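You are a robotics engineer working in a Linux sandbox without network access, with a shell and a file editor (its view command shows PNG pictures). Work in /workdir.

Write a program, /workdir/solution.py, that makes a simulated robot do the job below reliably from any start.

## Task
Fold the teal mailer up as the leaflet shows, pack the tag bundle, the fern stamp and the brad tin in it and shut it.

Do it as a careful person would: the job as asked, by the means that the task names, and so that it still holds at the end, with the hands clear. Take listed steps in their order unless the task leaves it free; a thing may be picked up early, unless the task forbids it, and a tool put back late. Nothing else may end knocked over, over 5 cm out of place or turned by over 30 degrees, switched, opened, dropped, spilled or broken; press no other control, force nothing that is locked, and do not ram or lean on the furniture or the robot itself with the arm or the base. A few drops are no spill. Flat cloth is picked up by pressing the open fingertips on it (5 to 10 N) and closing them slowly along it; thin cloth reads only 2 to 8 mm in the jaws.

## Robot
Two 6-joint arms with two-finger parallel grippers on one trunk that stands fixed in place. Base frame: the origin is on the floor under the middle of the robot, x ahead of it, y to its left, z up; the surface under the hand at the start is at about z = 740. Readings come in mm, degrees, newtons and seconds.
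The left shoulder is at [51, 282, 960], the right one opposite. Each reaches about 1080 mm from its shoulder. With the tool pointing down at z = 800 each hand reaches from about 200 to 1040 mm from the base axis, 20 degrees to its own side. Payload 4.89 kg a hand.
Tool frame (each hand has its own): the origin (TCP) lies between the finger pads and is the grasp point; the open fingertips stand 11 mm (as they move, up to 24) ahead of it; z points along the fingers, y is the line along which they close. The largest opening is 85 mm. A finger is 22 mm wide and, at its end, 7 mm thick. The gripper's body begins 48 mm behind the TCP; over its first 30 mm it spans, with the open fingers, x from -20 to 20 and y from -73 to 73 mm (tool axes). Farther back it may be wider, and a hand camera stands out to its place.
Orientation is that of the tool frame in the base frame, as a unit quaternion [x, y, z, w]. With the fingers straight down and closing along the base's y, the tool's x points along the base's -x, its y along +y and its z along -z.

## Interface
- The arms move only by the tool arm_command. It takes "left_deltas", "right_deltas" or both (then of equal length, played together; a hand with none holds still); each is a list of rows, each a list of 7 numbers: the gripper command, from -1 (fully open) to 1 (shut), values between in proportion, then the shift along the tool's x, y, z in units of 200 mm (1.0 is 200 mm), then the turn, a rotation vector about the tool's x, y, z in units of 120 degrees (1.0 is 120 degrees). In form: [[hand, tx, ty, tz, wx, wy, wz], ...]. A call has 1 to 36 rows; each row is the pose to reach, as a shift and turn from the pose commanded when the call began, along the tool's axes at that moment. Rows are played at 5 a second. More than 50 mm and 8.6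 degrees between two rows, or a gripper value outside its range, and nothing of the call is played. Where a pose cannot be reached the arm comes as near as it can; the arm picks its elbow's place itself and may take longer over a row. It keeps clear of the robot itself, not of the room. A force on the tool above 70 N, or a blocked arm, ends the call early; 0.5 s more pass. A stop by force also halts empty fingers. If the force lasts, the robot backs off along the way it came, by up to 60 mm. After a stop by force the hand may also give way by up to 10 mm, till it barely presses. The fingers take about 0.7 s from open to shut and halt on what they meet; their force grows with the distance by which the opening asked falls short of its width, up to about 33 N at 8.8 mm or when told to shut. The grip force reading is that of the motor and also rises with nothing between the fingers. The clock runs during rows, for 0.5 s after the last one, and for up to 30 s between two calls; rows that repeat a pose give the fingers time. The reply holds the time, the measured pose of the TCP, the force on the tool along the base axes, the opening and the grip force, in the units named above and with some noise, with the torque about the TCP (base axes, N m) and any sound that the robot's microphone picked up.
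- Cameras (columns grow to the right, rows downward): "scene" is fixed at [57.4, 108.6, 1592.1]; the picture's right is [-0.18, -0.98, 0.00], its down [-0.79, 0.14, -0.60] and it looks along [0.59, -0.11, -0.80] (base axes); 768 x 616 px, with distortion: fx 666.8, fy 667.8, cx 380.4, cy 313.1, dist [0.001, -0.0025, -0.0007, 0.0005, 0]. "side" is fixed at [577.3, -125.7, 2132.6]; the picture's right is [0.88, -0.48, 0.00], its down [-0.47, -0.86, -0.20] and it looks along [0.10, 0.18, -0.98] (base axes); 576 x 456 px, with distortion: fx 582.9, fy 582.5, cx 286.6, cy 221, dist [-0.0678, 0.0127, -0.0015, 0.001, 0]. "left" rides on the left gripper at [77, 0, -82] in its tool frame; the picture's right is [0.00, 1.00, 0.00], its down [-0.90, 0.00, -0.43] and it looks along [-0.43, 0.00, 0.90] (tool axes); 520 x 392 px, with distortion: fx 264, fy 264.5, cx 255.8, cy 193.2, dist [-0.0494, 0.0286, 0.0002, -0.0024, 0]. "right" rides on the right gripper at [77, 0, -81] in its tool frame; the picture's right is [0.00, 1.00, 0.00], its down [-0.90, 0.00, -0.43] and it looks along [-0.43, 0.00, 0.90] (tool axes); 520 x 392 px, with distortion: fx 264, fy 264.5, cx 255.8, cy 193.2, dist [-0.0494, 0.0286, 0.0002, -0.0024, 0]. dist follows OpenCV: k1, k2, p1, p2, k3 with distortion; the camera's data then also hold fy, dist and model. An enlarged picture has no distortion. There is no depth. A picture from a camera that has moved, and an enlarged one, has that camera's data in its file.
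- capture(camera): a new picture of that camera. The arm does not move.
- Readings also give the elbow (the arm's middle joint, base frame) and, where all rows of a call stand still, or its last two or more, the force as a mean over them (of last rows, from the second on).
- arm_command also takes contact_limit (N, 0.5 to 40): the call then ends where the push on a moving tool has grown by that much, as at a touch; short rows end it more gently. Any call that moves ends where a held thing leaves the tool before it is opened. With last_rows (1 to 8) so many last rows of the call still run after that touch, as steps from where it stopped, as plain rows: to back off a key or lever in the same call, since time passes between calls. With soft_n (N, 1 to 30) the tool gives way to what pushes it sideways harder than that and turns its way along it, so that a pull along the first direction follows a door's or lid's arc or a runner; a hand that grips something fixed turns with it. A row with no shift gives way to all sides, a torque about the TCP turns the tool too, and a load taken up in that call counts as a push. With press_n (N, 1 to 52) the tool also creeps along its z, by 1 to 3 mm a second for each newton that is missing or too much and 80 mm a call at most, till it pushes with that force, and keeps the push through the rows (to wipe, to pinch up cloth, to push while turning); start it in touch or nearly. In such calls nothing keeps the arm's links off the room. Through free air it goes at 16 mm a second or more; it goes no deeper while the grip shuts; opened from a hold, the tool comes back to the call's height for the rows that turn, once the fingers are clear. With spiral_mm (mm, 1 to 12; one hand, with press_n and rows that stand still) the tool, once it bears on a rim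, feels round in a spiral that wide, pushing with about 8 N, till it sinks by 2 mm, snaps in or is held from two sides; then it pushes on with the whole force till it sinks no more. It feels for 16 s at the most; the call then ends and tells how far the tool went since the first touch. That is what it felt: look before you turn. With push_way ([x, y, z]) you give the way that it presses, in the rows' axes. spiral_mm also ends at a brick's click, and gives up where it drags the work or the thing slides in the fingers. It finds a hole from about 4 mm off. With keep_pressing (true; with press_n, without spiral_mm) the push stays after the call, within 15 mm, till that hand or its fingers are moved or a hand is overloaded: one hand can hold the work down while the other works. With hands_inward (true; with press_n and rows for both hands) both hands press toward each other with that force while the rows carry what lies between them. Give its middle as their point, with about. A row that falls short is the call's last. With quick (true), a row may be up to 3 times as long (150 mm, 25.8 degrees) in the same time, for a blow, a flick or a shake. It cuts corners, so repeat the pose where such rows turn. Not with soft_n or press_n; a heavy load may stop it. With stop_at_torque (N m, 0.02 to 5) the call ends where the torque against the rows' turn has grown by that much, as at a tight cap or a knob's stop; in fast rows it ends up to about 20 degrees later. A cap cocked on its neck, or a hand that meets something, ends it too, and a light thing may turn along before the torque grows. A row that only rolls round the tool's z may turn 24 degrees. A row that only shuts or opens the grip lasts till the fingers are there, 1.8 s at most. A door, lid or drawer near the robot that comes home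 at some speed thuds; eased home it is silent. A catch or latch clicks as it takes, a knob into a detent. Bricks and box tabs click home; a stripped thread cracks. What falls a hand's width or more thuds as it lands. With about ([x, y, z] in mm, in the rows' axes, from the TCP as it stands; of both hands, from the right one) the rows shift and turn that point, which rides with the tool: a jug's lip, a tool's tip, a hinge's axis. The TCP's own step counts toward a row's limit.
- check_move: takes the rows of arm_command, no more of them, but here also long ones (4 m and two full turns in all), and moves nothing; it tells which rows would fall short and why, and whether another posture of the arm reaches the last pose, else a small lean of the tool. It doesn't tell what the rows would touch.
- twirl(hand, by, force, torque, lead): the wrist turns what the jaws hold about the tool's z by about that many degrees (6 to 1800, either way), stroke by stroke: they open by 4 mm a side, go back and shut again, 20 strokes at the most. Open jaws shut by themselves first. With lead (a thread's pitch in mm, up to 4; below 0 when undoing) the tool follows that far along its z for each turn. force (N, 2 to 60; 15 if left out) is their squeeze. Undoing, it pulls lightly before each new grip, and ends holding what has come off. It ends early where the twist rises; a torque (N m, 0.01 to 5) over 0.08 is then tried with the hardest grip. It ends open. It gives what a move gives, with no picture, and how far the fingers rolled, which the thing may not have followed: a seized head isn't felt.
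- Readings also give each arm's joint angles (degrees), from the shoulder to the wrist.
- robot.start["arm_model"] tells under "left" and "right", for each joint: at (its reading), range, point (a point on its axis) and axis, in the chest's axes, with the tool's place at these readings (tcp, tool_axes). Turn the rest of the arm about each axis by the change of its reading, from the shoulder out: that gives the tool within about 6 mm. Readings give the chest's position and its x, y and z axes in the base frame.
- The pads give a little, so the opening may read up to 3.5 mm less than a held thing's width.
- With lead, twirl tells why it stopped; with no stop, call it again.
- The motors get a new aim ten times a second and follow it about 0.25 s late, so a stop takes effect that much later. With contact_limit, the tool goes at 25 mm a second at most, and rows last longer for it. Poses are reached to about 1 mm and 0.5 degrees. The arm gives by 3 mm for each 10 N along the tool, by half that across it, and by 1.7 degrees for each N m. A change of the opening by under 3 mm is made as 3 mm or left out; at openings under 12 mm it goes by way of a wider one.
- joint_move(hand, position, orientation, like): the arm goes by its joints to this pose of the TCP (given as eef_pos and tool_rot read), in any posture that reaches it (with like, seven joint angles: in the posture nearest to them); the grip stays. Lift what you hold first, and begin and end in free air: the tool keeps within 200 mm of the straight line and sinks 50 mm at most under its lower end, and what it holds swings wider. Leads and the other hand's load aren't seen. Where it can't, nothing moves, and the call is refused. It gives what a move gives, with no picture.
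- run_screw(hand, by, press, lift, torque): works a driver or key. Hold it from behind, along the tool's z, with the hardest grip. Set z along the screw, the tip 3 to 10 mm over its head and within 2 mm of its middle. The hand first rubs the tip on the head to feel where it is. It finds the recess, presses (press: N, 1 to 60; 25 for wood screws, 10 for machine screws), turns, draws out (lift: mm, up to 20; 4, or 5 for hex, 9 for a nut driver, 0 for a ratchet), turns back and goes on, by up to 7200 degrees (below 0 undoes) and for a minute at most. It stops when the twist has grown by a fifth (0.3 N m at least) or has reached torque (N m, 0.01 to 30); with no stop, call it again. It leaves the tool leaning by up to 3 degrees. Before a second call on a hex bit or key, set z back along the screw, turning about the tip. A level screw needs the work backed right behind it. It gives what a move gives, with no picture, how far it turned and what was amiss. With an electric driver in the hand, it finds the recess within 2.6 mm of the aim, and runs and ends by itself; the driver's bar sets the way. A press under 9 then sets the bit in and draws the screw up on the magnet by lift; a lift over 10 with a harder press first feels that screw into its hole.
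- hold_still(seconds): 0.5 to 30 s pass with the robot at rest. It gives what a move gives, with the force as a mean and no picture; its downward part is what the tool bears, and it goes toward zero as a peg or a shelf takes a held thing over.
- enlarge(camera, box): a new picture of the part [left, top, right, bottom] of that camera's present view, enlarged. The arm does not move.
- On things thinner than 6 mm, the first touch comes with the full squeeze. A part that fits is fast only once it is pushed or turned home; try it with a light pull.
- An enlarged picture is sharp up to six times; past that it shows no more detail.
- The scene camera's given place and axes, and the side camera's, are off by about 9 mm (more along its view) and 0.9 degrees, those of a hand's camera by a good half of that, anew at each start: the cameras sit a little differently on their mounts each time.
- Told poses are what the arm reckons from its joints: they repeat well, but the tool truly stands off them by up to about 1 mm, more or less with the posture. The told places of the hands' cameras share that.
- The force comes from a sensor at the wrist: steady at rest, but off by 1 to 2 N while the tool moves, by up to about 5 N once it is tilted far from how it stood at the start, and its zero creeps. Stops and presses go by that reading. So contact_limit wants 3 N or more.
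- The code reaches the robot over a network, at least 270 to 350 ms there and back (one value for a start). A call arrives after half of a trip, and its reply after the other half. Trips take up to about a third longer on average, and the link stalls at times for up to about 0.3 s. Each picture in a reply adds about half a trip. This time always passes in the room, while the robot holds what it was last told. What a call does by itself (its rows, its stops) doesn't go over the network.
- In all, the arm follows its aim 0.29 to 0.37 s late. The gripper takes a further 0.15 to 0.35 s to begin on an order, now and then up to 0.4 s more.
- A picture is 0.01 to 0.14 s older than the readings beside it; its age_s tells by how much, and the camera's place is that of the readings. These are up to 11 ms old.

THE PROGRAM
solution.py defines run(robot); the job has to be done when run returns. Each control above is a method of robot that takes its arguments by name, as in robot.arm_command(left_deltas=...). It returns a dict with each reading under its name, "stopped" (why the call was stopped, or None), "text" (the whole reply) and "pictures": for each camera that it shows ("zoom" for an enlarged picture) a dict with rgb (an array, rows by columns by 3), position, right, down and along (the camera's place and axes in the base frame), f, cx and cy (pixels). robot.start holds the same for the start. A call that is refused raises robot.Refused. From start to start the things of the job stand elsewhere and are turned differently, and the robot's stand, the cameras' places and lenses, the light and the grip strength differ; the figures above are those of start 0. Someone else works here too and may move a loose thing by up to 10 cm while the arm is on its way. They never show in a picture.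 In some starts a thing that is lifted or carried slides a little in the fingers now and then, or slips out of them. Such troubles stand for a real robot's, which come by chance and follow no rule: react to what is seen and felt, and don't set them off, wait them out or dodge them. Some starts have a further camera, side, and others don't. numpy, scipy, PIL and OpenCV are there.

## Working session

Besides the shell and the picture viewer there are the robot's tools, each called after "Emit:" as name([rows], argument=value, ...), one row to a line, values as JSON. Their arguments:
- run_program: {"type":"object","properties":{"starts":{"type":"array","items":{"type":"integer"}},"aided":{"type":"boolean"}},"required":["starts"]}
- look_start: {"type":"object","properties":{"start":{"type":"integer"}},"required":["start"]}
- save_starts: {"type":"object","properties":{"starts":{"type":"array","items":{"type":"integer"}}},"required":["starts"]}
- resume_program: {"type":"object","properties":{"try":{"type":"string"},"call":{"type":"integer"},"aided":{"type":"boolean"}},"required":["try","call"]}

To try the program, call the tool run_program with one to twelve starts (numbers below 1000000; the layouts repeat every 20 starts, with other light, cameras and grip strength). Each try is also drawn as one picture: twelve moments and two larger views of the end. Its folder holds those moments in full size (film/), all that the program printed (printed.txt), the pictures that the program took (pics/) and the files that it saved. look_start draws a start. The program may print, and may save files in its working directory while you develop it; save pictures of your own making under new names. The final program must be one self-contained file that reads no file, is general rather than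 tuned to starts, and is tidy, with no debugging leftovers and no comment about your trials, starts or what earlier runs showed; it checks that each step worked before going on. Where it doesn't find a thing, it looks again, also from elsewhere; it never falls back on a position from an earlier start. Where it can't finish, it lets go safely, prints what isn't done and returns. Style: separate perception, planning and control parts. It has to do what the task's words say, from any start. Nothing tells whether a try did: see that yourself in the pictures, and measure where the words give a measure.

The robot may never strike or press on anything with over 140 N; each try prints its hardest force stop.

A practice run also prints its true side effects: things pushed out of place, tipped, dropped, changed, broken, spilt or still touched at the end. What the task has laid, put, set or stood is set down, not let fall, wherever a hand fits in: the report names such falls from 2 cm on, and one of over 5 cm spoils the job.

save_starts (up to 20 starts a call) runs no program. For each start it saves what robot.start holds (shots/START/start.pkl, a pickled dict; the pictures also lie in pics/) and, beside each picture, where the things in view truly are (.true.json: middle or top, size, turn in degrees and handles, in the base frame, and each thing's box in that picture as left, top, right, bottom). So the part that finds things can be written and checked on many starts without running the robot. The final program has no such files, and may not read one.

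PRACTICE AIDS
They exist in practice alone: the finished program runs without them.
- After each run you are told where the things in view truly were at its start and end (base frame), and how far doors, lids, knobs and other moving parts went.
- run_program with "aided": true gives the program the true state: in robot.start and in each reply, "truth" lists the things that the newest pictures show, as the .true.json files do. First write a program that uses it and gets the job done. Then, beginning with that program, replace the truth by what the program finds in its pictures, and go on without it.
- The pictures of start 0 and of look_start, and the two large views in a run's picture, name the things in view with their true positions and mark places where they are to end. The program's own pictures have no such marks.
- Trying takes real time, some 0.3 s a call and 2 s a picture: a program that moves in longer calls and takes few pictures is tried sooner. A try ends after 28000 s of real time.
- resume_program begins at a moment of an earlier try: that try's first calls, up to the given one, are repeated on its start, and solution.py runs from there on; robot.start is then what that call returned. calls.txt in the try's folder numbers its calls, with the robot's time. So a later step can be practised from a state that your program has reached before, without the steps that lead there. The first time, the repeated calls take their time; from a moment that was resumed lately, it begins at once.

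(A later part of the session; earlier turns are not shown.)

```bash
cd /workdir; sed -n 1,420p dev/parts/p3*.py
```

```text
# ======================================================================================
# Planning
# ======================================================================================

AMPLE, GOOD, SCANT, BARE = 30.0, 18.0, 8.0, 3.0  # grades of the room that a plan leaves

# ---- grips: the ways to put a hand to the work ---------------------------------------

@dataclass(frozen=True, eq=False)
class Grip:
    """key_poses() samples a grip's path, from where the hand waits before it begins."""
    mailer: Mailer
    flip: int
    clear_of_card = slice(0, 1)  # which of the arm's balls have to keep off upright card
    top_rating = AMPLE

    def footing(self):
        """The points that need the table under them."""
        return [self.mailer.origin]


@dataclass(frozen=True, eq=False)
class Lookout(Grip):
    """The hand points at the mailer from above."""
    azimuth: float
    roll: float
    distance: float = 300.0
    clear_of_card = slice(None)

    def key_poses(self):
        corners = self.mailer.local(self.mailer.corners())
        middle = (corners.min(0) + corners.max(0)) * (0.5, 0.35, 0.35)
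        back = leaning(heading(self.azimuth), 27)
        return [tool_at(self.mailer, middle + self.distance * back, back, heading(self.azimuth + self.roll), OPEN,
                        self.flip)]


@dataclass(frozen=True, eq=False)
class Press(Grip):
    """Two spread fingertips hold flat card down on the table."""
    spot: tuple
    azimuth: float
    lean: float
    force = 28
    clear_of_card = slice(None)

    def pose(self, lift):
        return tool_at(self.mailer, (*self.spot, CARD + 11 * sin(self.lean) + lift),
                       leaning(heading(self.azimuth), self.lean), heading(self.azimuth + 90), 60, self.flip)

    def key_poses(self):
        return [self.pose(90), self.pose(45), self.pose(0)]


@dataclass(frozen=True, eq=False)
class RimPress(Grip):
    """Two fingertips hold the tray down by the top of a side wall."""
    side: int
    force = 25

    def pose(self, lift):
        return tool_at(self.mailer, (self.side * 92, -22, 69 + lift), leaning(self.side * U, 25), V, 36, self.flip)

    def key_poses(self):
        return [self.pose(50).moved(self.mailer.vector(self.side * 50 * U)), self.pose(0)]


@dataclass(frozen=True, eq=False)
class Pinch(Grip):
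    """The fingers take some layers of upright card from above."""
    tips: tuple
    across: np.ndarray
    layers: int

    def pose(self, opening, lift=0):
        return tool_at(self.mailer, self.tips + lift * UP, UP, self.across, 0, self.flip).opened(opening)

    def key_poses(self):
        return [self.pose(32, 90), self.pose(32)]


@dataclass(frozen=True, eq=False)
class Slide(Pinch):
    """A pinch that takes the mailer through some places."""
    places: list

    def along(self, opening):
        return [replace(self, mailer=self.mailer.at(place)).pose(opening) for place in self.places]

    def key_poses(self):
        return [self.pose(32, 90), *self.along(32)[::2]]


@dataclass(frozen=True, eq=False)
class FlapGrip(Grip):
    """A fingertip at the free edge of a flap that lies flat; the hand stands over the card."""
    hinge: np.ndarray
    outward: np.ndarray
    length: float
    most: float

    def pose(self, out, height, lean=3.5, opening=OPEN):
        return tool_at(self.mailer, self.hinge + out * self.outward + height * UP, leaning(self.outward, lean),
                       self.outward, opening, self.flip, finger=1)

    def scoop(self, out, height):
        return self.pose(out, max(height, 4.5), 25, 30)

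    def push(self, angle):
        """The fingertip behind the flap, which stands at `angle`."""
        along, behind = np.array([cos(angle), sin(angle)]), 1.5 * np.array([sin(angle), 1 - cos(angle)])
        inset = along if angle >= 65 else np.array([sin(25), cos(25)])
        return self.scoop(*(self.length * along + behind - 12 * inset))

    def key_poses(self):
        return [self.pose(self.length + 6, 100), self.pose(self.length + 6, 0), self.scoop(self.length + 12, 6),
                *(self.push(angle) for angle in np.linspace(45, self.most, 4))]

    def footing(self):
        reach = self.hinge + (self.length + 13) * self.outward
        return self.mailer.point([reach + s * 11 * np.cross(UP, self.outward) for s in SIDES])


@dataclass(frozen=True, eq=False)
class SideGrip(FlapGrip):
    """The path that lifts a side flap and rolls it over the ears into the tray.

    Of the two creases at the wall's top, the one that gives first takes most of the fold, and the tab reaches its
    slot only if that is the outer one. So the finger stands the flap up straight and then wipes low across it.
    """
    # the inner finger's distance from the tray's middle and its height, the opening, and the hand's outward lean
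    READY = (235, 110, 50, 30)
    STANDING = ((215, 48, 50, 30), (195, 70, 50, 30), (179, 88, 50, 30), (160, 103, 50, 30), (143, 109, 50, 30),
                (117, 96, 50, 30))
    WIPING = ((96, 81, 50, 30), (86, 80, 50, 27), (76, 79, 50, 20), (66, 77, 50, 10), (54, 70, 50, 0),
              (45, 54, 50, 0), (47, 44, 46, 0))
    # A wall that has sprung open again is stood up by the outer finger.
    RIGHTING = ((160, 76, 50, 38), (86, 74, 50, 38), (74, 80, 50, 38), (55, 82, 50, 38), (47, 72, 50, 20), *WIPING[-2:])
    # Shut fingers stand such a wall up and press on its top, which bends the outer crease farther.
    CREASING = ((170, 60, 0, 40), (130, 55, 0, 40), (113, 67, 0, 40), (96, 73, 0, 40), (83, 72, 0, 40), (82, 70, 0, 20),
                (81, 68, 0, 0), (81, 61, 0, 0), (95, 110, 0, 10))
    # The finger rises as it pushes the inner wall home, or the wall's foot would jam on the base.
    FLATTENING = ((55, 30, 38), (60, 14, 33), (76, 27, 33), (76, 27, 17), (84, 27, 0))

    @classmethod
    def on(cls, mailer, side):
        return cls(mailer, -side, np.array([side * 158.6, -5, 0]), side * U, 68.8, 80)

    @property
    def side(self):
        return int(self.outward[0])

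    def push(self, angle):
        """The fingertip behind the inner wall while the outer wall stands at `angle`."""
        def way(degrees):
            return np.array([cos(degrees), sin(degrees)])
        slope = 1.5 * angle
        edge = (np.array([SIDE_HINGE - abs(self.hinge[0]), 1.5]) + WALL * way(angle) + WALL_TOP * way(1.25 * angle)
                + INNER_WALL * way(slope) + 1.5 * way(slope - 90))
        return self.scoop(*(edge - 14 * way(max(slope, 65))))

    def over(self, out, height, opening, lean=0, v=-10):
        """The hand with the pad of its inner finger `out` from the tray's middle."""
        return tool_at(self.mailer, (self.side * out, v, height), leaning(self.outward, lean), -U, opening,
                       finger=self.side)

    def key_poses(self):
        rows = (self.STANDING[0], *self.WIPING[::3], self.FLATTENING[1])
        return super().key_poses() + [self.over(*row) for row in rows]


@dataclass(frozen=True)
class Stroke:
    """Takes the back wall from `least` degrees or more to `most`.

    The hand leans from the wall's normal, with its fingertips `along` the wall and `out` from it.
    """
    least: float
    most: float
    lean: float
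    along: float
    out: float


@dataclass(frozen=True, eq=False)
class Lever(Grip):
    """The fingers hold a creased back ear and lever the back wall up with it, stroke by stroke.

    In the last stroke they hold it so low that they come to rest on the base just as the wall stands upright.
    """
    side: int
    STROKES = (Stroke(0, 54, 25, 28, 12), Stroke(14, 78, 48, 20, 18), Stroke(28, 87, 68, 5, 25))

    def next_stroke(self):
        return [stroke for stroke in self.STROKES if stroke.least <= max(0, self.mailer.angle("back"))][-1]

    def pose(self, stroke, angle, opening):
        wall = self.mailer.folded({"back": angle}).panels["back"]
        tips = (self.side * EAR_HINGE, HALF_DEPTH + stroke.along, stroke.out)
        return tool_at(wall, tips, leaning(V, stroke.lean), -U, 0).opened(opening)

    def watching(self):
        """Above the ears, with the lid in sight."""
        return tool_at(self.mailer, (self.side * EAR_HINGE, 10, 125), leaning(-V, 25), -U, 35)

    def key_poses(self):
        poses = [self.watching()]
        for stroke in self.STROKES:
            around = self.pose(stroke, stroke.least, 35)
            poses += [around.moved(60 * UP), around, self.pose(stroke, stroke.most, 0)]
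        return poses


class LeverHold(Lever):
    """The end of the last stroke, where the hand stays till a side wall locks the back wall."""

    def key_poses(self):
        return super().key_poses()[-1:]


@dataclass(frozen=True, eq=False)
class Fork(Grip):
    """The fingers straddle a flap that is clear of the table, and turn with it."""
    name: object
    tips: tuple
    back: np.ndarray
    most: float
    rest: float
    sidestep: float = 0.0

    def pose(self, angle, opening, clear=0.0):
        """With `clear` from 0 to 1 the fingers draw off the flap."""
        shift = clear * (65 * self.back + self.sidestep * np.append(PANELS[self.name].outward, 0))
        flap = self.mailer.folded({self.name: angle}).panels[self.name]
        return tool_at(flap, self.tips + shift, self.back, UP, 6, self.flip).opened(opening)

    def key_poses(self):
        now = self.mailer.angle(self.name)
        return [self.pose(now, 38, 1), *(self.pose(angle, 6) for angle in np.linspace(now, self.most, 4)),
                self.pose(self.rest, 30, 1)]


@dataclass(frozen=True, eq=False)
class WingSqueeze(Grip):
    """From the side, the fingers close round a half folded wing and the lid and fold it flat."""
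    side: int
    PATH = ((165, 30, 8), (120, 30, 6), (85, 32, 5), (62, 34, 4), (56, 22, 3), (52, 12, 2), (50, 0, 0))

    def pose(self, out, before, behind):
        """The fingers' pads stand `before` and `behind` the lid."""
        return tool_at(self.mailer.panels["lid"], (self.side * out, 170.5, (before - behind) / 2),
                       V + self.side * U, UP, before + behind, self.flip)

    def key_poses(self):
        return [self.pose(*self.PATH[k]) for k in (0, 3, -1)]


@dataclass(frozen=True, eq=False)
class LidGrip(Grip):
    """One finger bends the tuck flap in and the other brings the lid down, till the flap is in the tray."""
    along: float
    # the lid's angle and the tuck flap's
    TUCKING = ((4, 35), (20, 48), (28, 62), (35, 75), (38, 90), (42, 105), (47, 115), (54, 116), (61, 115), (67, 112))
    # the lid's angle, the finger's distance from the lid's end, the hand's lean and its opening
    SHUTTING = ((68, 45, 15, 58), (69, 45, 10, 72), (70, 45, 5, 85), (74, 40, 0, 85), (80, 35, 0, 85),
                (85, 30, 0, 85), (89, 25, 0, 85), (92, 25, 0, 85), (94, 25, 0, 85))

    def on_lid(self, lid, from_end):
        return LID_HINGE + self.along * U + (LID - from_end) * leaning(-V, lid) + 1.5 * leaning(-V, lid - 90)

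    def tucking(self, lid, tuck, lift=0):
        facing = lid + tuck - 90
        end = LID_HINGE + self.along * U + LID * leaning(-V, lid)
        front = end + (37 - max(0, lid - 45) / 4) * leaning(-V, lid + tuck) + 1.5 * leaning(-V, facing)
        span = self.on_lid(lid, 45) - front
        lean, opening = np.degrees(np.arctan2(span[2], span[1])), np.linalg.norm(span)
        if lean < 0:
            from_end = (end[2] - front[2]) / cos(lid)
            lean, opening = 0, (self.on_lid(lid, from_end) - front)[1] if from_end > 5 else 70
        front = front + (lift + 7 * max(0, sin(lean - facing))) * leaning(-V, facing)
        return tool_at(self.mailer, front, leaning(-V, lean), leaning(-V, lean + 90), opening, self.flip, finger=1)

    def shutting(self, lid, from_end, lean, opening):
        return tool_at(self.mailer, self.on_lid(lid, from_end), leaning(-V, lean), leaning(-V, lean + 90), opening,
                       self.flip, finger=-1)

    def key_poses(self):
        return [self.tucking(*self.TUCKING[0], 10).moved(50 * UP), *(self.tucking(*row) for row in self.TUCKING[::3]),
                self.shutting(*self.SHUTTING[-1])]


@dataclass(frozen=True, eq=False)
class ItemGrip(Grip):
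    """The hand takes an item leaning as it has to in the tray, where it fits only when closing along u.

    As a last resort it slants toward the robot besides, to reach farther, or it stacks the item on another.
    """
    name: str
    size: tuple
    berth: Berth
    pick: Place
    slant: float
    stacked: bool
    clear_of_card = slice(-FINGER_BALLS)

    top_rating = property(lambda self: SCANT if self.slant or self.stacked else AMPLE)
    width = property(lambda self: self.size[self.berth.lengthwise])
    length = property(lambda self: self.size[not self.berth.lengthwise])
    wide = property(lambda self: self.width + 18)
    loose = property(lambda self: self.width + 5)
    tight = property(lambda self: self.width - 12)

    def over(self, place, height, opening, slant=0):
        back = unit(leaning(-V, self.berth.lean) - sin(slant) * unit(place.origin * (1, 1, 0)) @ place.axes)
        lowest_corner = np.abs(back[:2]) @ (self.width / 2, 11)
        return tool_at(place, (0, 0, 3 + lowest_corner + height), back, -U, self.width).opened(opening)

    def taking(self, height, opening):
        return self.over(self.pick, height, opening, self.slant)

    def putting(self, height, opening):
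        return self.over(self.mailer.place(*self.berth.spot, 0), CARD + height, opening)

    def shoving(self, along, height):
        """The shut fingers in the tray, level with the item."""
        return tool_at(self.mailer, (along, self.berth.spot[1], 9 + height), leaning(-V, self.berth.lean), -U, 0)

    def key_poses(self):
        return [self.taking(90, self.wide), self.taking(0, self.wide),
                self.putting(90, self.width), self.putting(0, self.width)]


# ---- the steps of the job ------------------------------------------------------------

FLIPS = (1, -1)


def presses(mailer, side, us, vs, azimuths):
    """Ways to hold the blank down, given for work on its right side."""
    return [Press(mailer, flip, (side * u, v), 90 + side * (azimuth - 90), lean)
            for v, u, azimuth, lean, flip in itertools.product(vs, us, azimuths, (20, 35), FLIPS)]


def rim_presses(mailer, side):
    return [RimPress(mailer, -side, side)]


def standbys(mailer):
    """Places for a hand that has nothing to hold."""
    return [Lookout(mailer, flip, azimuth, 90, distance) for distance in (380, 520)
            for azimuth in (180, 0, 150, 30, 210, -30) for flip in FLIPS]


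FLAT, RAISED, SPRUNG, LOCKED = (0, 0, 0), (33, 4, 6), (50, 48, 64), (90, 90, 90)


def side_wall(side, shape=LOCKED):
    return {(part, side): angle for part, angle in zip(("outer", "top", "inner"), shape)}


@dataclass(frozen=True)
class Step:
    """`result` holds the angles that a step leaves; it is done when they are no more than `leeway` short.

    works(scene) lists grips for the working hand, holds(mailer) grips for the other one.
    """
    side: int
    leeway = 15

    def __str__(self):
        return self.words.format("left" if self.side < 0 else "right")

    def done(self, scene):
        return all(scene.mailer.angle(name) > angle - self.leeway for name, angle in self.result.items())

    def ready(self, scene):
        return True

    def outcomes(self):
        """The angles that the step may leave, the intended ones first."""
        return [self.result] + [{name: short} for name, angle in self.result.items() for short in range(0, angle, 6)]

    def after(self, scene):
        return replace(scene, mailer=scene.mailer.folded(self.outcomes()[0]))

    def shapes(self, mailer):
        """The shapes of the mailer that the holding hand has to keep clear of."""
        return [mailer, mailer.folded(self.result)]


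class FrontWall(Step):
    words, result = "fold the front wall up", {"front": 89}

    def outcomes(self):
        """Folding the wall far over bends its ears back."""
        return [{**self.result, **{("front ear", side): -20 for side in SIDES}}] + super().outcomes()[1:]

    def works(self, scene):
        return [FlapGrip(scene.mailer, flip, np.array([self.side * 45, -HALF_DEPTH, 0]), -V, WALL, 156)
                for flip in FLIPS]

    def holds(self, mailer):
        return presses(mailer, self.side, (-35, -50), (36,), (130, 110, 150, 90))

    def shapes(self, mailer):
        return [mailer.folded({"front": angle}) for angle in (88, 145)]


class FrontEar(Step):
    words = "fold the {} front ear in"
    result = property(lambda self: {("front ear", self.side): 87})

    def works(self, scene):
        return [Fork(scene.mailer, flip, ("front ear", self.side), (self.side * 121, -81.5, 0), -V, 150, 88)
                for flip in FLIPS]

    def holds(self, mailer):
        return presses(mailer, self.side, (-30, -50), (30, 45), (150, 180, 120))
```

```bash
cd /workdir; sed -n 421,817p dev/parts/p3*.py
```

```text
class BackEar(Step):
    words = "crease the {} back ear"
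    result = property(lambda self: {("back ear", self.side): 89})

    def works(self, scene):
        return [FlapGrip(scene.mailer, flip, np.array([self.side * EAR_HINGE, 80, 0]), self.side * U, EAR, 168)
                for flip in FLIPS]

    def holds(self, mailer):
        return presses(mailer, self.side, (-30, -50), (60, 45), (180, 150, 210, 120))


class BackWall(Step):
    """The back wall springs back, so one hand keeps it up till the other has locked it with a side wall."""
    words = "raise the back wall and roll a side wall in"
    result = property(lambda self: {"back": 90, **side_wall(self.side)})

    def done(self, scene):
        return any(SideWall(side).done(scene) for side in SIDES)

    def ready(self, scene):
        """A side flap that has been lifted is in the way of the lever."""
        return scene.mailer.angle(("outer", -self.side)) < 10

    def outcomes(self):
        return [self.result] + [{"back": back, **side_wall(self.side, shape)}
                                for back in range(0, 90, 8) for shape in (FLAT, RAISED, SPRUNG)]

    def works(self, scene):
        return [Lever(scene.mailer, 1, -self.side)]

    def holds(self, mailer):
        if mailer.rolled(self.side):
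            return [Pinch(mailer, flip, (self.side * u, -HALF_DEPTH, 38), V, 1) for u in (40, 50) for flip in FLIPS]
        return [Press(mailer, flip, (self.side * 135, 0), 90 - 90 * self.side, lean)
                for lean in (20, 10) for flip in FLIPS]

    def shapes(self, mailer):
        return [mailer.folded({"back": angle}) for angle in (50, 88)]


class SideWall(Step):
    words = "roll the {} side wall in"
    result = property(lambda self: side_wall(self.side))

    def outcomes(self):
        return [side_wall(self.side, shape) for shape in (LOCKED, FLAT, RAISED, SPRUNG)]

    def works(self, scene):
        return [SideGrip.on(scene.mailer, self.side)]

    def holds(self, mailer):
        return [Pinch(mailer, 1, (-self.side * 84.7, -20, 22), -U, 3)]


@dataclass(frozen=True)
class Pack(Step):
    name: str
    result = {}

    def __str__(self):
        return f"pack the {self.name}"

    def done(self, scene):
        return self.name in scene.packed

    def after(self, scene):
        return scene.with_packed(self.name, min(ITEMS[self.name].berths, key=scene.taken).spot)

    def works(self, scene):
        item = scene.items[self.name]
        return [ItemGrip(scene.mailer, 1, self.name, item.face.size, berth,
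                         item.place(0, 0, angle - 90 * berth.lengthwise), slant, scene.taken(berth))
                for slant in (0, 6, 12) for berth in ITEMS[self.name].berths
                for angle in range(0, 360, 30 if item.face.round else 180)]

    def holds(self, mailer):
        return standbys(mailer)


class LidStep(Step):
    def holds(self, mailer):
        return rim_presses(mailer, -self.side)


class Wing(LidStep):
    words = "bend the {} wing in"
    result = property(lambda self: {("wing", self.side): 52})

    def ready(self, scene):
        """A half bent wing would be in the way of the holding hand."""
        return not Wing(-self.side).done(scene) or WingCrease(-self.side).done(scene)

    def works(self, scene):
        return [Fork(scene.mailer, self.side, ("wing", self.side), (self.side * 117, 168.5, 0), V, 105, 54, 40)]


class WingCrease(LidStep):
    words, leeway = "crease the {} wing", 8
    result = property(lambda self: {("wing", self.side): 93})

    def ready(self, scene):
        return Wing(self.side).done(scene)

    def works(self, scene):
        return [WingSqueeze(scene.mailer, flip, self.side) for flip in FLIPS]


class Tuck(LidStep):
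    words, result = "bend the tuck flap", {"tuck": 40}

    def works(self, scene):
        return [Fork(scene.mailer, flip, "tuck", (self.side * 20, 246.3, 0), heading(90 - self.side * slant), 90, 43)
                for slant in (0, 30) for flip in FLIPS]


class Shut(LidStep):
    words, result, leeway = "shut the lid", {"lid": 91, "tuck": 88}, 5

    def outcomes(self):
        return [self.result] + [{"lid": lid, "tuck": tuck} for lid in range(0, 90, 5) for tuck in (35, 60, 88)]

    def works(self, scene):
        return [LidGrip(scene.mailer, flip, self.side * 15) for flip in FLIPS]


def on_both_sides(*kinds):
    return [kind(side) for kind in kinds for side in (1, -1)]


STAGES = [on_both_sides(FrontWall), on_both_sides(FrontEar, BackEar), on_both_sides(BackWall), on_both_sides(SideWall),
          *([Pack(1, name)] for name in ITEMS),
          on_both_sides(Wing, WingCrease), on_both_sides(Tuck), on_both_sides(Shut)]


def due_stages(scene):
    """The steps that are not done, by stages; within a stage any of them may come first."""
    stages = [[step for step in stage if step.ready(scene) and not step.done(scene)] for stage in STAGES]
    return [stage for stage in stages if stage]


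# ---- choosing hands, grips, places and routes ----------------------------------------

@dataclass(frozen=True)
class Plan:
    """The working hand, the grips of both hands, and the least room (mm) that they leave."""
    slack: float = -99.0
    hand: str = None
    work: Grip = None
    hold: Grip = None
    step: Step = None


def joint_slack(joints):
    """Roughly how many mm an arm may still move before it meets a limit or a singular posture."""
    stretch = (UPPER_ARM + FOREARM) * (1 - cos(joints[:, 2] / 2))
    return np.minimum(stretch, 3 * np.minimum(joints - JOINT_LOW, JOINT_HIGH - joints).min(1))


def room_slack(scene, balls):
    """For each set of an arm's balls, how far it is from the room; the fingers may touch the table."""
    body = balls[:, :-FINGER_BALLS]
    beside = np.maximum(-scene.on_table(body[..., :3]), 0) if scene.table else 0
    over_table = np.hypot(beside, np.maximum(body[..., 2] - TABLE_Z, 0)) - body[..., 3]
    return np.minimum(scene.clearance(balls).min(1), over_table.min(1))


def gaps_from(balls, others):
    """For each set of an arm's balls, how far it is from where the robot would stop it for the other arm."""
    flat, others = balls.reshape(-1, 4), others.reshape(-1, 4)
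    radii, other_radii = (np.interp(some[:, 3], (0, 24, 42, 58), (0, 24, 48, 96)) for some in (flat, others))
    gaps = cdist(flat[:, :3], others[:, :3]) - radii[:, None] - other_radii
    return gaps.reshape(len(balls), -1).min(1)


def rate(scene, hand, grips, shapes, floor):
    """The grips with more slack than `floor`: the slack, the grip, and the balls that cover the arm on its path."""
    footings = [min(grip.top_rating, scene.on_table(grip.footing()).min()) for grip in grips]
    if max(footings) <= floor:
        return []
    paths = [grip.key_poses() for grip in grips]
    poses = [pose for path in paths for pose in path]
    joints = inverse_kinematics(hand, poses)
    reached = ~np.isnan(joints).any(1)
    joints = np.nan_to_num(joints)
    balls = body_balls(hand, joints, [pose.opening for pose in poses])
    slacks = np.min([np.where(reached, joint_slack(joints), -np.inf), room_slack(scene, balls),
                     *(20 + 3 * shape.clearance(balls[:, grips[0].clear_of_card]).min(1) for shape in shapes)], axis=0)
    spans = np.split(np.arange(len(poses)), np.cumsum([len(path) for path in paths])[:-1])
    return [(slack, grip, balls[rows]) for grip, footing, rows in zip(grips, footings, spans)
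            if (slack := min(footing, slacks[rows].min())) > floor
            and np.abs(np.diff(joints[rows, 5])).max(initial=0) < 180]


def plan_pair(scene, works, holds, shapes, hands=HANDS, floor=-99.0, enough=AMPLE):
    """The pair of grips with the most slack, if that is above `floor`; of near equals, the earliest."""
    best = Plan()
    for hand in hands:
        rated_works = rate(scene, hand, works, shapes, floor)
        rated_holds = rate(scene, other(hand), holds, shapes, floor) if rated_works else []
        pairs = itertools.product(rated_holds, rated_works)
        for (hold_slack, hold, hold_balls), (work_slack, work, work_balls) in pairs:
            if min(work_slack, hold_slack) > floor:
                slack = min(work_slack, hold_slack, gaps_from(work_balls, hold_balls).min())
                if slack > floor:
                    best, floor = Plan(slack, hand, work, hold), slack + 1
                if best.slack >= enough:
                    return best
    return best


def plan_step(scene, steps, floor=-99.0, enough=AMPLE):
    """The best plan for one of some steps."""
    best = Plan()
    for step in steps:
        mailer = scene.mailer
        plan = plan_pair(scene.without(step.name) if isinstance(step, Pack) else scene, step.works(scene),
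                         step.holds(mailer), step.shapes(mailer), HANDS[::-step.side], max(floor, best.slack), enough)
        if isinstance(step, BackWall) and plan.work:
            rolling = plan_pair(scene, [SideGrip.on(mailer, step.side)], [LeverHold(mailer, 1, -step.side)], [],
                                [other(plan.hand)], floor)
            plan = replace(plan, slack=min(plan.slack, rolling.slack))
        if plan.slack > best.slack:
            best = replace(plan, step=step)
        if best.slack >= enough:
            break
    return best


def worth_of_place(scene):
    """How many steps can be done well, one after another, where the mailer lies; the last counts in part."""
    count = 0
    while stages := due_stages(scene):
        plan = plan_step(scene, stages[0], GOOD if count else 0.0, GOOD)
        if plan.slack < GOOD:
            return count + max(plan.slack, 0.0) / GOOD
        scene, count = plan.step.after(scene), count + 1
    return count


def card_slack(scene, places):
    """For each place, how far the card would be from the furniture and the loose items."""
    mailer = scene.mailer
    points = mailer.local(np.vstack([frame.point(np.vstack([AREA_SAMPLES[name], EDGE_SAMPLES[name][0][::3]]))
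                                     for name, frame in mailer.panels.items()]))
    return np.array([scene.clearance(np.pad(place.point(points), ((0, 0), (0, 1)))).min() for place in places])


def handles(mailer):
    """Where upright card can be pinched: the fingertips' place and the line that they close along."""
    ears = [((s * EAR_HINGE, 80, 18), U) for s in SIDES
            if mailer.angle(("back ear", s)) > 70 and mailer.angle("back") < 15]
    return ears + [((s * 35, -HALF_DEPTH, 38), V) for s in SIDES if mailer.angle("front") > 70]


def plan_slide(scene, goal):
    """A pinch by which one hand can slide the mailer to a place."""
    mailer = scene.mailer
    places = [Place(mailer.x + share * (goal.x - mailer.x), mailer.y + share * (goal.y - mailer.y),
                    mailer.yaw + share * wrap(goal.yaw - mailer.yaw)) for share in np.linspace(0, 1, 9)]
    gaps = card_slack(scene, places)
    if gaps.min() < min(gaps[0] - 2, 8):
        return Plan()
    slides = [Slide(mailer, flip, tips, across, 1, places) for tips, across in handles(mailer) for flip in FLIPS]
    return plan_pair(scene, slides, standbys(mailer.at(places[4])), [mailer], floor=GOOD / 2)


def plan_better_place(scene, rng, tries=250):
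    """A plan to slide the mailer to where more of the coming steps can be done well."""
    mailer, best, most = scene.mailer, Plan(), worth_of_place(scene) + 0.2
    places = [scene.table.place(*drawn) for drawn in rng.uniform((-300, -175, -50), (250, 150, 70), (12 * tries, 3))]
    places = [place for place, gap in zip(places, card_slack(scene, places)) if gap > 12]
    for place in places[:tries]:
        worth = worth_of_place(replace(scene, mailer=mailer.at(place))) * (1 - mailer.distance(place) / 2000)
        if worth > most and (plan := plan_slide(scene, place)).work:
            best, most = plan, worth
    return best


def plan_next(scene, rng):
    """The next step where the mailer lies; failing that, a slide to a better place or a handle for that."""
    plan = plan_step(scene, due_stages(scene)[0])
    if plan.slack >= GOOD:
        return plan
    if not handles(scene.mailer):
        return max(plan, plan_step(scene, on_both_sides(BackEar)), key=lambda option: option.slack)
    slide = plan_better_place(scene, rng)
    return slide if slide.work else plan


def plan_lookouts(scene, roll=0, flips=FLIPS, distance=300):
    """Poses from which the two hands look at the mailer from its two sides."""
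    left, right = ([Lookout(scene.mailer, flip * side, 90 - side * azimuth, roll, distance + farther)
                    for farther in (0, 120) for azimuth in (100, 130, 70, 160, 40, 190) for flip in flips]
                   for side in SIDES)
    plan = plan_pair(scene, left, right, [scene.mailer], ["left"], floor=BARE)
    if not plan.work:
        return rest_poses()
    return {"left": plan.work.key_poses()[0], "right": plan.hold.key_poses()[0]}


def rest_poses(ahead=380, aside=380):
    return {hand: tool_at(Place(ahead, side * aside, 0), 350 * UP, UP, V, OPEN) for hand, side in zip(HANDS, (1, -1))}


def free_room(scene, hand, joints, opening, load, others):
    """For each row of joints, how far the arm is from the room, the card and the other arm's balls."""
    balls = body_balls(hand, joints, [opening] * len(joints), load)
    card = scene.mailer.clearance(balls).min(1) if scene.mailer else np.inf
    return np.minimum(np.minimum(room_slack(scene, balls), card), gaps_from(balls, others)), balls


def ways_to_tray(scene, start):
    """Ways over the table from a point to the tray, also round the lid; short ones that keep off its edge first."""
    mailer = scene.mailer
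    detours = [[]] + [[mailer.point((u * np.sign(mailer.local(start)[0]), 60, 0))] for u in (250, 310)]
    ways = [np.array([start, *detour, *mailer.point([radius * heading(angle), -15 * V])])
            for radius in (130, 165, 200, 260) for angle in range(0, 360, 8) for detour in detours]
    return sorted(ways, key=lambda way: np.linalg.norm(np.diff(way, axis=0), axis=1).sum()
                  + 20 * np.maximum(35 - scene.on_table(way), 0).sum())


def plan_carry(scene, hand, grip, others):
    """A low, level path into the tray, on which a thing that slips does not fall far; or None."""
    mailer = scene.mailer
    turns = wrap(mailer.yaw - grip.pick.yaw) + np.array([0, 360, -360])
    for way, angle in itertools.product(ways_to_tray(scene, grip.pick.origin), turns[np.abs(turns) < 270]):
        points = np.vstack([way[0]] + [np.linspace(a, b, 2 + int(np.linalg.norm(b - a) / 30))[1:]
                                       for a, b in zip(way, way[1:])])
        from_tray = outside_by(mailer.local(points)[:, :2], PANELS["base"].outline)
        heights = np.interp(from_tray - grip.length / 2, (35, 75), (90, 40))
        shares = np.minimum(np.arange(len(points)) / max(1, len(points) - 5), 1)
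        path = [grip.over(Place(*point[:2], grip.pick.yaw + share * angle), height, grip.tight,
                          (1 - share) * grip.slant) for point, share, height in zip(points, shares, heights)]
        joints = inverse_kinematics(hand, path)
        if np.isnan(joints).any() or np.abs(np.diff(joints[:, 5])).max() > 90 or joint_slack(joints).min() < BARE:
            continue
        room = free_room(scene, hand, joints, grip.width, grip.length, others)[0]
        if room.min() > min(room[0] - 2, room[-1] - 2, 6):
            return path + [grip.putting(90, grip.tight)]
    return None


def plan_lift(hand, pose, others):
    """Poses that take a hand off the card, as far as its reach and the other arm's balls allow."""
    way = unit(UP - pose.axes[:, 2]) if pose.opening < 30 else UP
    path = [pose.moved(way * rise) for rise in (6, 30, 60, 90)]
    joints = np.nan_to_num(inverse_kinematics(hand, [pose, *path]))
    gaps = gaps_from(body_balls(hand, joints, [pose.opening] * len(joints)), others)
    free = (joint_slack(joints) > 0) & (gaps >= min(gaps[0], 0))
    return list(itertools.compress(path, np.logical_and.accumulate(free[1:])))


def plan_route(scene, hand, start, goal, others, load, rng):
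    """Poses that lead an arm from one pose to another, clear of the scene and of the other arm's balls; or None."""
    def slack(joints):
        room, balls = free_room(scene, hand, joints, max(start.opening, goal.opening), load, others)
        return np.minimum(room, (balls[..., 2] - balls[..., 3]).min(1) - TABLE_Z - 20)

    def between(a, b):
        return np.linspace(a, b, 2 + int(np.abs(b - a).max() / 2))

    ends = inverse_kinematics(hand, [start, goal])
    if np.isnan(ends).any():
        return None
    if gaps_from(body_balls(hand, ends[1:], [goal.opening]), others)[0] < 0:
        return None
    margins = np.minimum(slack(ends) - 2, 20)

    def free(joints):
        from_ends = np.abs(joints[:, None] - ends).max(-1)
        return slack(joints) > np.minimum((margins + from_ends / 2).min(1), 20)

    nodes = np.linspace(*ends, 300) + rng.normal(0, 1, (300, 6)) * rng.uniform(3, 30, (300, 1)) * (1, 1, 1, 1, 0.5, 2)
    nodes = nodes[joint_slack(nodes) > 0]
    raised = inverse_kinematics(hand, [clear for pose in (start, goal) for distance in (50, 120, 200)
                                       for clear in (pose.moved(distance * UP), pose.drawn_back(distance))])
    nodes = np.vstack([raised[~np.isnan(raised).any(1)], nodes])
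    nodes = np.vstack([ends, nodes[free(nodes)]])
    lengths = cdist(nodes * (2, 2, 1, 1, 1, 0.3), nodes * (2, 2, 1, 1, 1, 0.3)) + 5
    for _ in range(400):
        before = dijkstra(lengths, indices=0, return_predecessors=True)[1]
        if before[1] < 0:
            break
        chain = [1]
        while chain[0]:
            chain.insert(0, before[chain[0]])
        legs = [between(nodes[a], nodes[b]) for a, b in zip(chain, chain[1:])]
        blocked = [k for k, leg in enumerate(legs) if not free(leg).all()]
        if not blocked:
            positions, axes, _ = forward_kinematics(hand, np.vstack([leg[:-1:2] for leg in legs]))
            return [Pose(position, frame, goal.opening) for position, frame in zip(positions, axes)] + [goal]
        for k in blocked:
            lengths[chain[k], chain[k + 1]] = lengths[chain[k + 1], chain[k]] = 0
    return None
```

```bash
cd /workdir; cat dev/parts/p4*.py
```

```text
# ======================================================================================
# Control
# ======================================================================================

class Arms:
    """Moves the hands, and keeps their readings and the poses that they were last told."""

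    def __init__(self, robot):
        self.robot, self.reply = robot, robot.start
        self.aim = {hand: self.measured(hand) for hand in HANDS}
        self.load = dict.fromkeys(HANDS, 0)
        self.clicks = 0

    def opening(self, hand):
        return float(np.clip(self.reply[f"{hand}_opening"], 0, OPEN))

    def measured(self, hand):
        return Pose(np.array(self.reply[f"{hand}_eef_pos"], float),
                    Rotation.from_quat(self.reply[f"{hand}_tool_rot"]).as_matrix(), self.opening(hand))

    def force(self, hand):
        return np.array(self.reply[f"{hand}_contact_force"], float)

    def balls(self, hand):
        joints = np.delete(np.array([self.reply[f"{hand}_joint angles"]], float), 2, axis=1)
        return body_balls(hand, joints, [self.opening(hand)])[0]

    def settle(self, hand):
        """Take the measured pose for the one last told, as it is in free air and after a stop."""
        self.aim[hand] = self.measured(hand).opened(self.aim[hand].opening)

    def play(self, hand, poses, **options):
        """One row a pose. Returns whether a touch that was asked for ended it."""
        alarms = 0
        while poses:
            aim, batch = self.aim[hand], poses[:36]
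            rows = [[1 - 2 * min(pose.opening, OPEN) / OPEN, *(pose.position - aim.position) @ aim.axes / 200,
                     *Rotation.from_matrix(aim.axes.T @ pose.axes).as_rotvec(degrees=True) / 120] for pose in batch]
            try:
                self.reply = self.robot.arm_command(**{f"{hand}_deltas": np.array(rows).tolist()}, **options)
            except self.robot.Refused as refusal:
                raise Trouble(f"the robot refused a move: {refusal}") from refusal
            self.clicks += "click" in self.reply["text"]
            stop, short = self.reply["stopped"], re.findall(r"short by ([\d.]+) mm", self.reply["text"])
            if not stop and max(map(float, short), default=0) > 6:
                self.aim[hand] = self.measured(hand).opened(batch[-1].opening)
                raise Trouble(f"the {hand} hand fell short of its path")
            if not stop:
                self.aim[hand], poses = batch[-1], poses[36:]
                continue
            row = re.search(r"row (\d+)", stop)
            row = min(int(row.group(1)), len(batch)) - 1 if row else 0
            self.aim[hand] = self.measured(hand).opened(batch[row].opening)
            if "as much as was asked" in stop:
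                return True
            alarms += 1
            if "left the tool" not in stop or self.load[hand] or alarms > 5:
                raise Trouble(stop)
            poses = self.rows_to(self.aim[hand], poses[row], 10) + poses[row + 1:]
        return False

    @staticmethod
    def rows_to(start, goal, step):
        count = int(max(np.linalg.norm(goal.position - start.position) / step, start.angle_to(goal) / 8)) + 1
        return [start.toward(goal, (k + 1) / count) for k in range(count)]

    def move(self, hand, *poses, step=40, pause=0, **options):
        """Go through poses along straight lines, at most `step` mm a row, and stay for `pause` rows."""
        legs = zip((self.aim[hand], *poses), poses)
        rows = [row for start, goal in legs for row in self.rows_to(start, goal, step)]
        return self.play(hand, rows + [poses[-1]] * pause, **options)

    def grip(self, hand, opening):
        """Set the fingers where the hand is, and return the opening that they come to."""
        self.move(hand, self.aim[hand].opened(opening), pause=3)
        return self.opening(hand)

    def press(self, hand, force):
        """Press straight down, and keep pressing till this hand is moved."""
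        aim = self.aim[hand]
        self.play(hand, [aim] * 6, press_n=force, keep_pressing=True, push_way=(-UP @ aim.axes).tolist())
        self.settle(hand)
        if self.force(hand)[2] < force / 2 or aim.position[2] - self.aim[hand].position[2] > 14:
            raise Trouble(f"the {hand} hand found nothing to press on")

    def wait(self, seconds):
        self.reply = self.robot.hold_still(seconds=seconds)


class Eyes:
    """Takes pictures, and keeps what is known of the cameras' mounts."""

    def __init__(self, robot, arms):
        self.robot, self.arms, self.mounts = robot, arms, {}
        self.fixed = [camera for camera in robot.start["pictures"] if camera not in HANDS]

    def view(self, camera, reply):
        robot_balls = np.vstack([self.arms.balls(hand) for hand in HANDS])
        return View(camera, reply["pictures"][camera], robot_balls, self.mounts)

    def look(self, cameras=None):
        return [self.view(camera, self.robot.capture(camera=camera)) for camera in cameras or [*HANDS, *self.fixed]]


def sweep(start, end, step):
    return np.linspace(start, end, 2 + int(abs(end - start) / step))


def is_card(opening, layers):
    return -2.5 < opening - layers * CARD < 3.5


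def pinch(arms, hand, layers=1):
    if not is_card(arms.grip(hand, 0), layers):
        raise Trouble(f"the {hand} hand closed to {arms.opening(hand):.1f} mm, which is not the card")


def lift_edge(arms, hand, flap, push, top, rigid):
    """Slide a fingertip over the table against a flap's edge, and lift the edge by friction toward `top` degrees.

    Returns the angle up to which the edge was felt.
    """
    beyond = flap.length + 6
    arms.move(hand, flap.pose(beyond, 7), pause=2)
    zero = arms.force(hand)

    def force():
        felt = (arms.force(hand) - zero) @ flap.mailer.axes
        return np.array([felt @ flap.outward, felt[2]])

    arms.move(hand, flap.pose(beyond, 1), flap.pose(beyond, -3), pause=1)
    table = arms.measured(hand).position[2] - flap.pose(beyond, 0).position[2]
    depth = -3 + (force()[1] - 4.5) / 2.5
    radius = flap.length - push / 4
    slide = [flap.pose(out, depth) for out in flap.length + np.array([6, 4, 1, -1])]
    for _ in range(5):
        arms.move(hand, *slide, *[flap.pose(radius, depth)] * 2, flap.pose(radius, table - 0.5), pause=1)
        if force()[0] > push - 1.5:
            break
        radius, slide = radius - min(3, (push - force()[0]) / 2.5), []
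    else:
        raise Trouble("the fingertip did not meet the flap's edge")
    reached = 0
    for end in (angle for angle in (4, 9, 16, 24, 33, 42) if angle <= top):
        arms.move(hand, *(flap.pose(radius * cos(a), table + radius * sin(a)) for a in np.linspace(reached, end, 3)))
        if force()[0] < 1:
            break
        reached = end
        if rigid or end < 12:
            radius -= np.clip((push - force() @ (cos(end), sin(end))) / 3, -1, 2)
    arms.move(hand, flap.pose(flap.length + 10, radius * sin(end)))
    return reached


def pry_flap(arms, hand, flap, push, top, rigid):
    """Bend a flat flap so far that it stays off the table. After a slip it stands a little higher and holds better."""
    for enough in (33, 24, 16):
        if lift_edge(arms, hand, flap, push, top, rigid) >= enough:
            return arms.move(hand, flap.scoop(flap.length + 12, 6))
    raise Trouble("the flap's edge slips off the fingertip")


def reach_under(arms, hand, flap):
    """Bring a fingertip to the table beyond a flap that is off it already."""
    arms.move(hand, flap.scoop(flap.length + 12, 60), flap.scoop(flap.length + 12, 6))


def crease_flap(arms, hand, flap, dwell):
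    """Get behind a pried flap and fold it far enough over that it springs back to upright."""
    arms.move(hand, *(flap.push(angle) for angle in sweep(15, flap.most, 5)))
    if dwell:
        arms.wait(dwell)
    arms.move(hand, *(flap.push(angle) for angle in sweep(flap.most, 70, 8)),
              flap.scoop(0.6 * flap.length + 8, flap.length + 15))


def turn_fork(arms, hand, fork, dwell):
    now = fork.mailer.angle(fork.name)
    arms.move(hand, fork.pose(now, 38), step=15, pause=1)
    arms.grip(hand, 6)
    arms.move(hand, *(fork.pose(angle, 6) for angle in sweep(now, fork.most, 6)))
    if dwell:
        arms.wait(dwell)
    arms.move(hand, *(fork.pose(angle, 6) for angle in sweep(fork.most, fork.rest, 7)))


def right_front_wall(arms, hand, fork):
    """Tip the front wall in by its ear: over an ear that stands askew a side wall does not lock."""
    pinch(arms, hand)
    tipped = replace(fork, mailer=fork.mailer.folded({"front": fork.mailer.angle("front") + 9}))
    arms.move(hand, tipped.pose(fork.rest, 0), step=2, pause=10)


def leave_fork(arms, hand, fork):
    arms.grip(hand, 30)
    arms.move(hand, fork.pose(fork.rest, 30, 1))


def lever_back_wall(arms, hand, lever, stroke):
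    """Leaves the hand pinching the ear."""
    now = lever.mailer.angle("back")
    around = lever.pose(stroke, now, 35)
    arms.move(hand, around.moved(60 * UP), around.moved(12 * UP), around, step=25, pause=1)
    pinch(arms, hand)
    arms.move(hand, *(lever.pose(stroke, angle, 0) for angle in sweep(now, stroke.most, 4)))


def ease_back_wall(arms, hand, lever, stroke):
    """Follow the wall most of the way as it springs back, and leave it."""
    arms.move(hand, *(lever.pose(stroke, angle, 0) for angle in sweep(stroke.most, stroke.most / 2, 6)))
    arms.grip(hand, 35)
    arms.move(hand, arms.aim[hand].moved(60 * UP), lever.watching(), step=25, pause=1)


def raise_side_flap(arms, hand, side):
    """Bend a pried side flap up so far that it stays aslant, and bring the hand out beside it."""
    arms.move(hand, *(side.push(angle) for angle in sweep(6, side.most, 4)))
    arms.move(hand, *(side.push(angle) for angle in sweep(side.most, 25, 7)))
    clear = arms.aim[hand].moved(side.mailer.vector(25 * side.outward))
    arms.move(hand, clear, clear.moved(60 * UP), side.over(*side.READY), pause=1)


def flatten_side_wall(arms, hand, side):
    """Squeeze the inner wall toward the outer one; returns whether three layers lie together.

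    A fingertip that catches on the card curls in, so that the jaws read wider than set; lifting it frees it.
    """
    for out, height, opening in side.FLATTENING:
        arms.move(hand, side.over(out, height, opening), step=5, pause=2)
        if out < 70 and arms.opening(hand) > opening + 3:
            arms.move(hand, side.over(*side.WIPING[-2]), step=8, pause=2)
            return False
    return is_card(arms.opening(hand), 3)


def roll_side_wall(arms, hand, side, path):
    """Push the flap over the ears and down inside; returns whether it could be squeezed flat.

    The fingers push down as they let go, or the tab might spring back over its slot.
    """
    arms.move(hand, side.over(*path[0]))
    for waypoint in path[1:]:
        arms.move(hand, side.over(*waypoint), step=8, pause=1)
    for _ in range(7):
        if flat := flatten_side_wall(arms, hand, side):
            arms.move(hand, side.over(84, 19, 0), step=3, pause=1)
            break
    arms.move(hand, side.over(70, 20, 30), pause=2)
    arms.move(hand, side.over(70, 85, 30))
    return flat


def seat_side_wall(arms, hand, side):
    """Press on the wall's top, so that its tab goes into the slot."""
    arms.move(hand, side.over(83, 85, 0), side.over(83, 85, 0), side.over(83, 76, 0))
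    for height in (69, 65, 85):
        arms.move(hand, side.over(83, height, 0), pause=1)


def nudge_front_wall(arms, hand, side):
    """Push the front wall upright from outside."""
    for v, height in ((-80, 85), (-80, 50), (-61, 50), (-80, 50), (-80, 85)):
        arms.move(hand, side.over(70, height, 0, v=v), step=12, pause=2)


def squeeze_wing(arms, hand, squeeze):
    """The squeeze is brief, or the wing would set too far in."""
    for waypoint in squeeze.PATH[1:-1]:
        arms.move(hand, squeeze.pose(*waypoint), step=8, pause=1)
    arms.move(hand, *[squeeze.pose(*squeeze.PATH[-1])] * 6, squeeze.pose(52, 34, 6), step=15, pause=3)
    arms.move(hand, squeeze.pose(*squeeze.PATH[0]), step=15)


def shut_lid(arms, hand, lid):
    """Takes the lid on from where it stands."""
    now = np.array([lid.mailer.angle("lid"), lid.mailer.angle("tuck")])
    poses = [lid.shutting(*row) for row in lid.SHUTTING if row[0] > now[0] - 8]
    if now[0] < 62:
        poses[:0] = [lid.tucking(*now, 8)] + [lid.tucking(*np.maximum(row, now)) for row in lid.TUCKING]
    arms.move(hand, poses[0].moved(25 * UP), step=20)
    for pose in poses:
        arms.move(hand, pose, step=5, pause=1)
    arms.move(hand, arms.aim[hand].moved(45 * UP), step=6)


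def take_item(arms, hand, grip):
    arms.move(hand, grip.taking(30, grip.wide), step=25)
    if arms.move(hand, grip.taking(0, grip.wide), step=5, contact_limit=6):
        raise Trouble(f"the fingers met something on their way down to the {grip.name}")
    if not -5 < arms.grip(hand, grip.tight) - grip.width < 3:
        arms.grip(hand, grip.wide)
        raise Trouble(f"the fingers missed the {grip.name}")


def holds_item(arms, hand, grip):
    return arms.opening(hand) > grip.width - 6


def set_down(arms, hand, goal):
    """Lower what the hand holds till it touches, and return how far above the goal that is."""
    arms.move(hand, goal.moved(-2 * UP), step=5, contact_limit=5)
    return arms.measured(hand).position[2] - goal.position[2]


def shove_item(arms, hand, grip):
    """Push a long item to the side of the tray, which leaves the middle to the others."""
    arms.move(hand, grip.shoving(-22, 85), pause=3)
    arms.move(hand, grip.shoving(-22, 0), step=20)
    arms.move(hand, grip.shoving(8.5, 0), step=4, pause=1)
    arms.move(hand, grip.shoving(2, 0), grip.shoving(2, 85), step=20)
```

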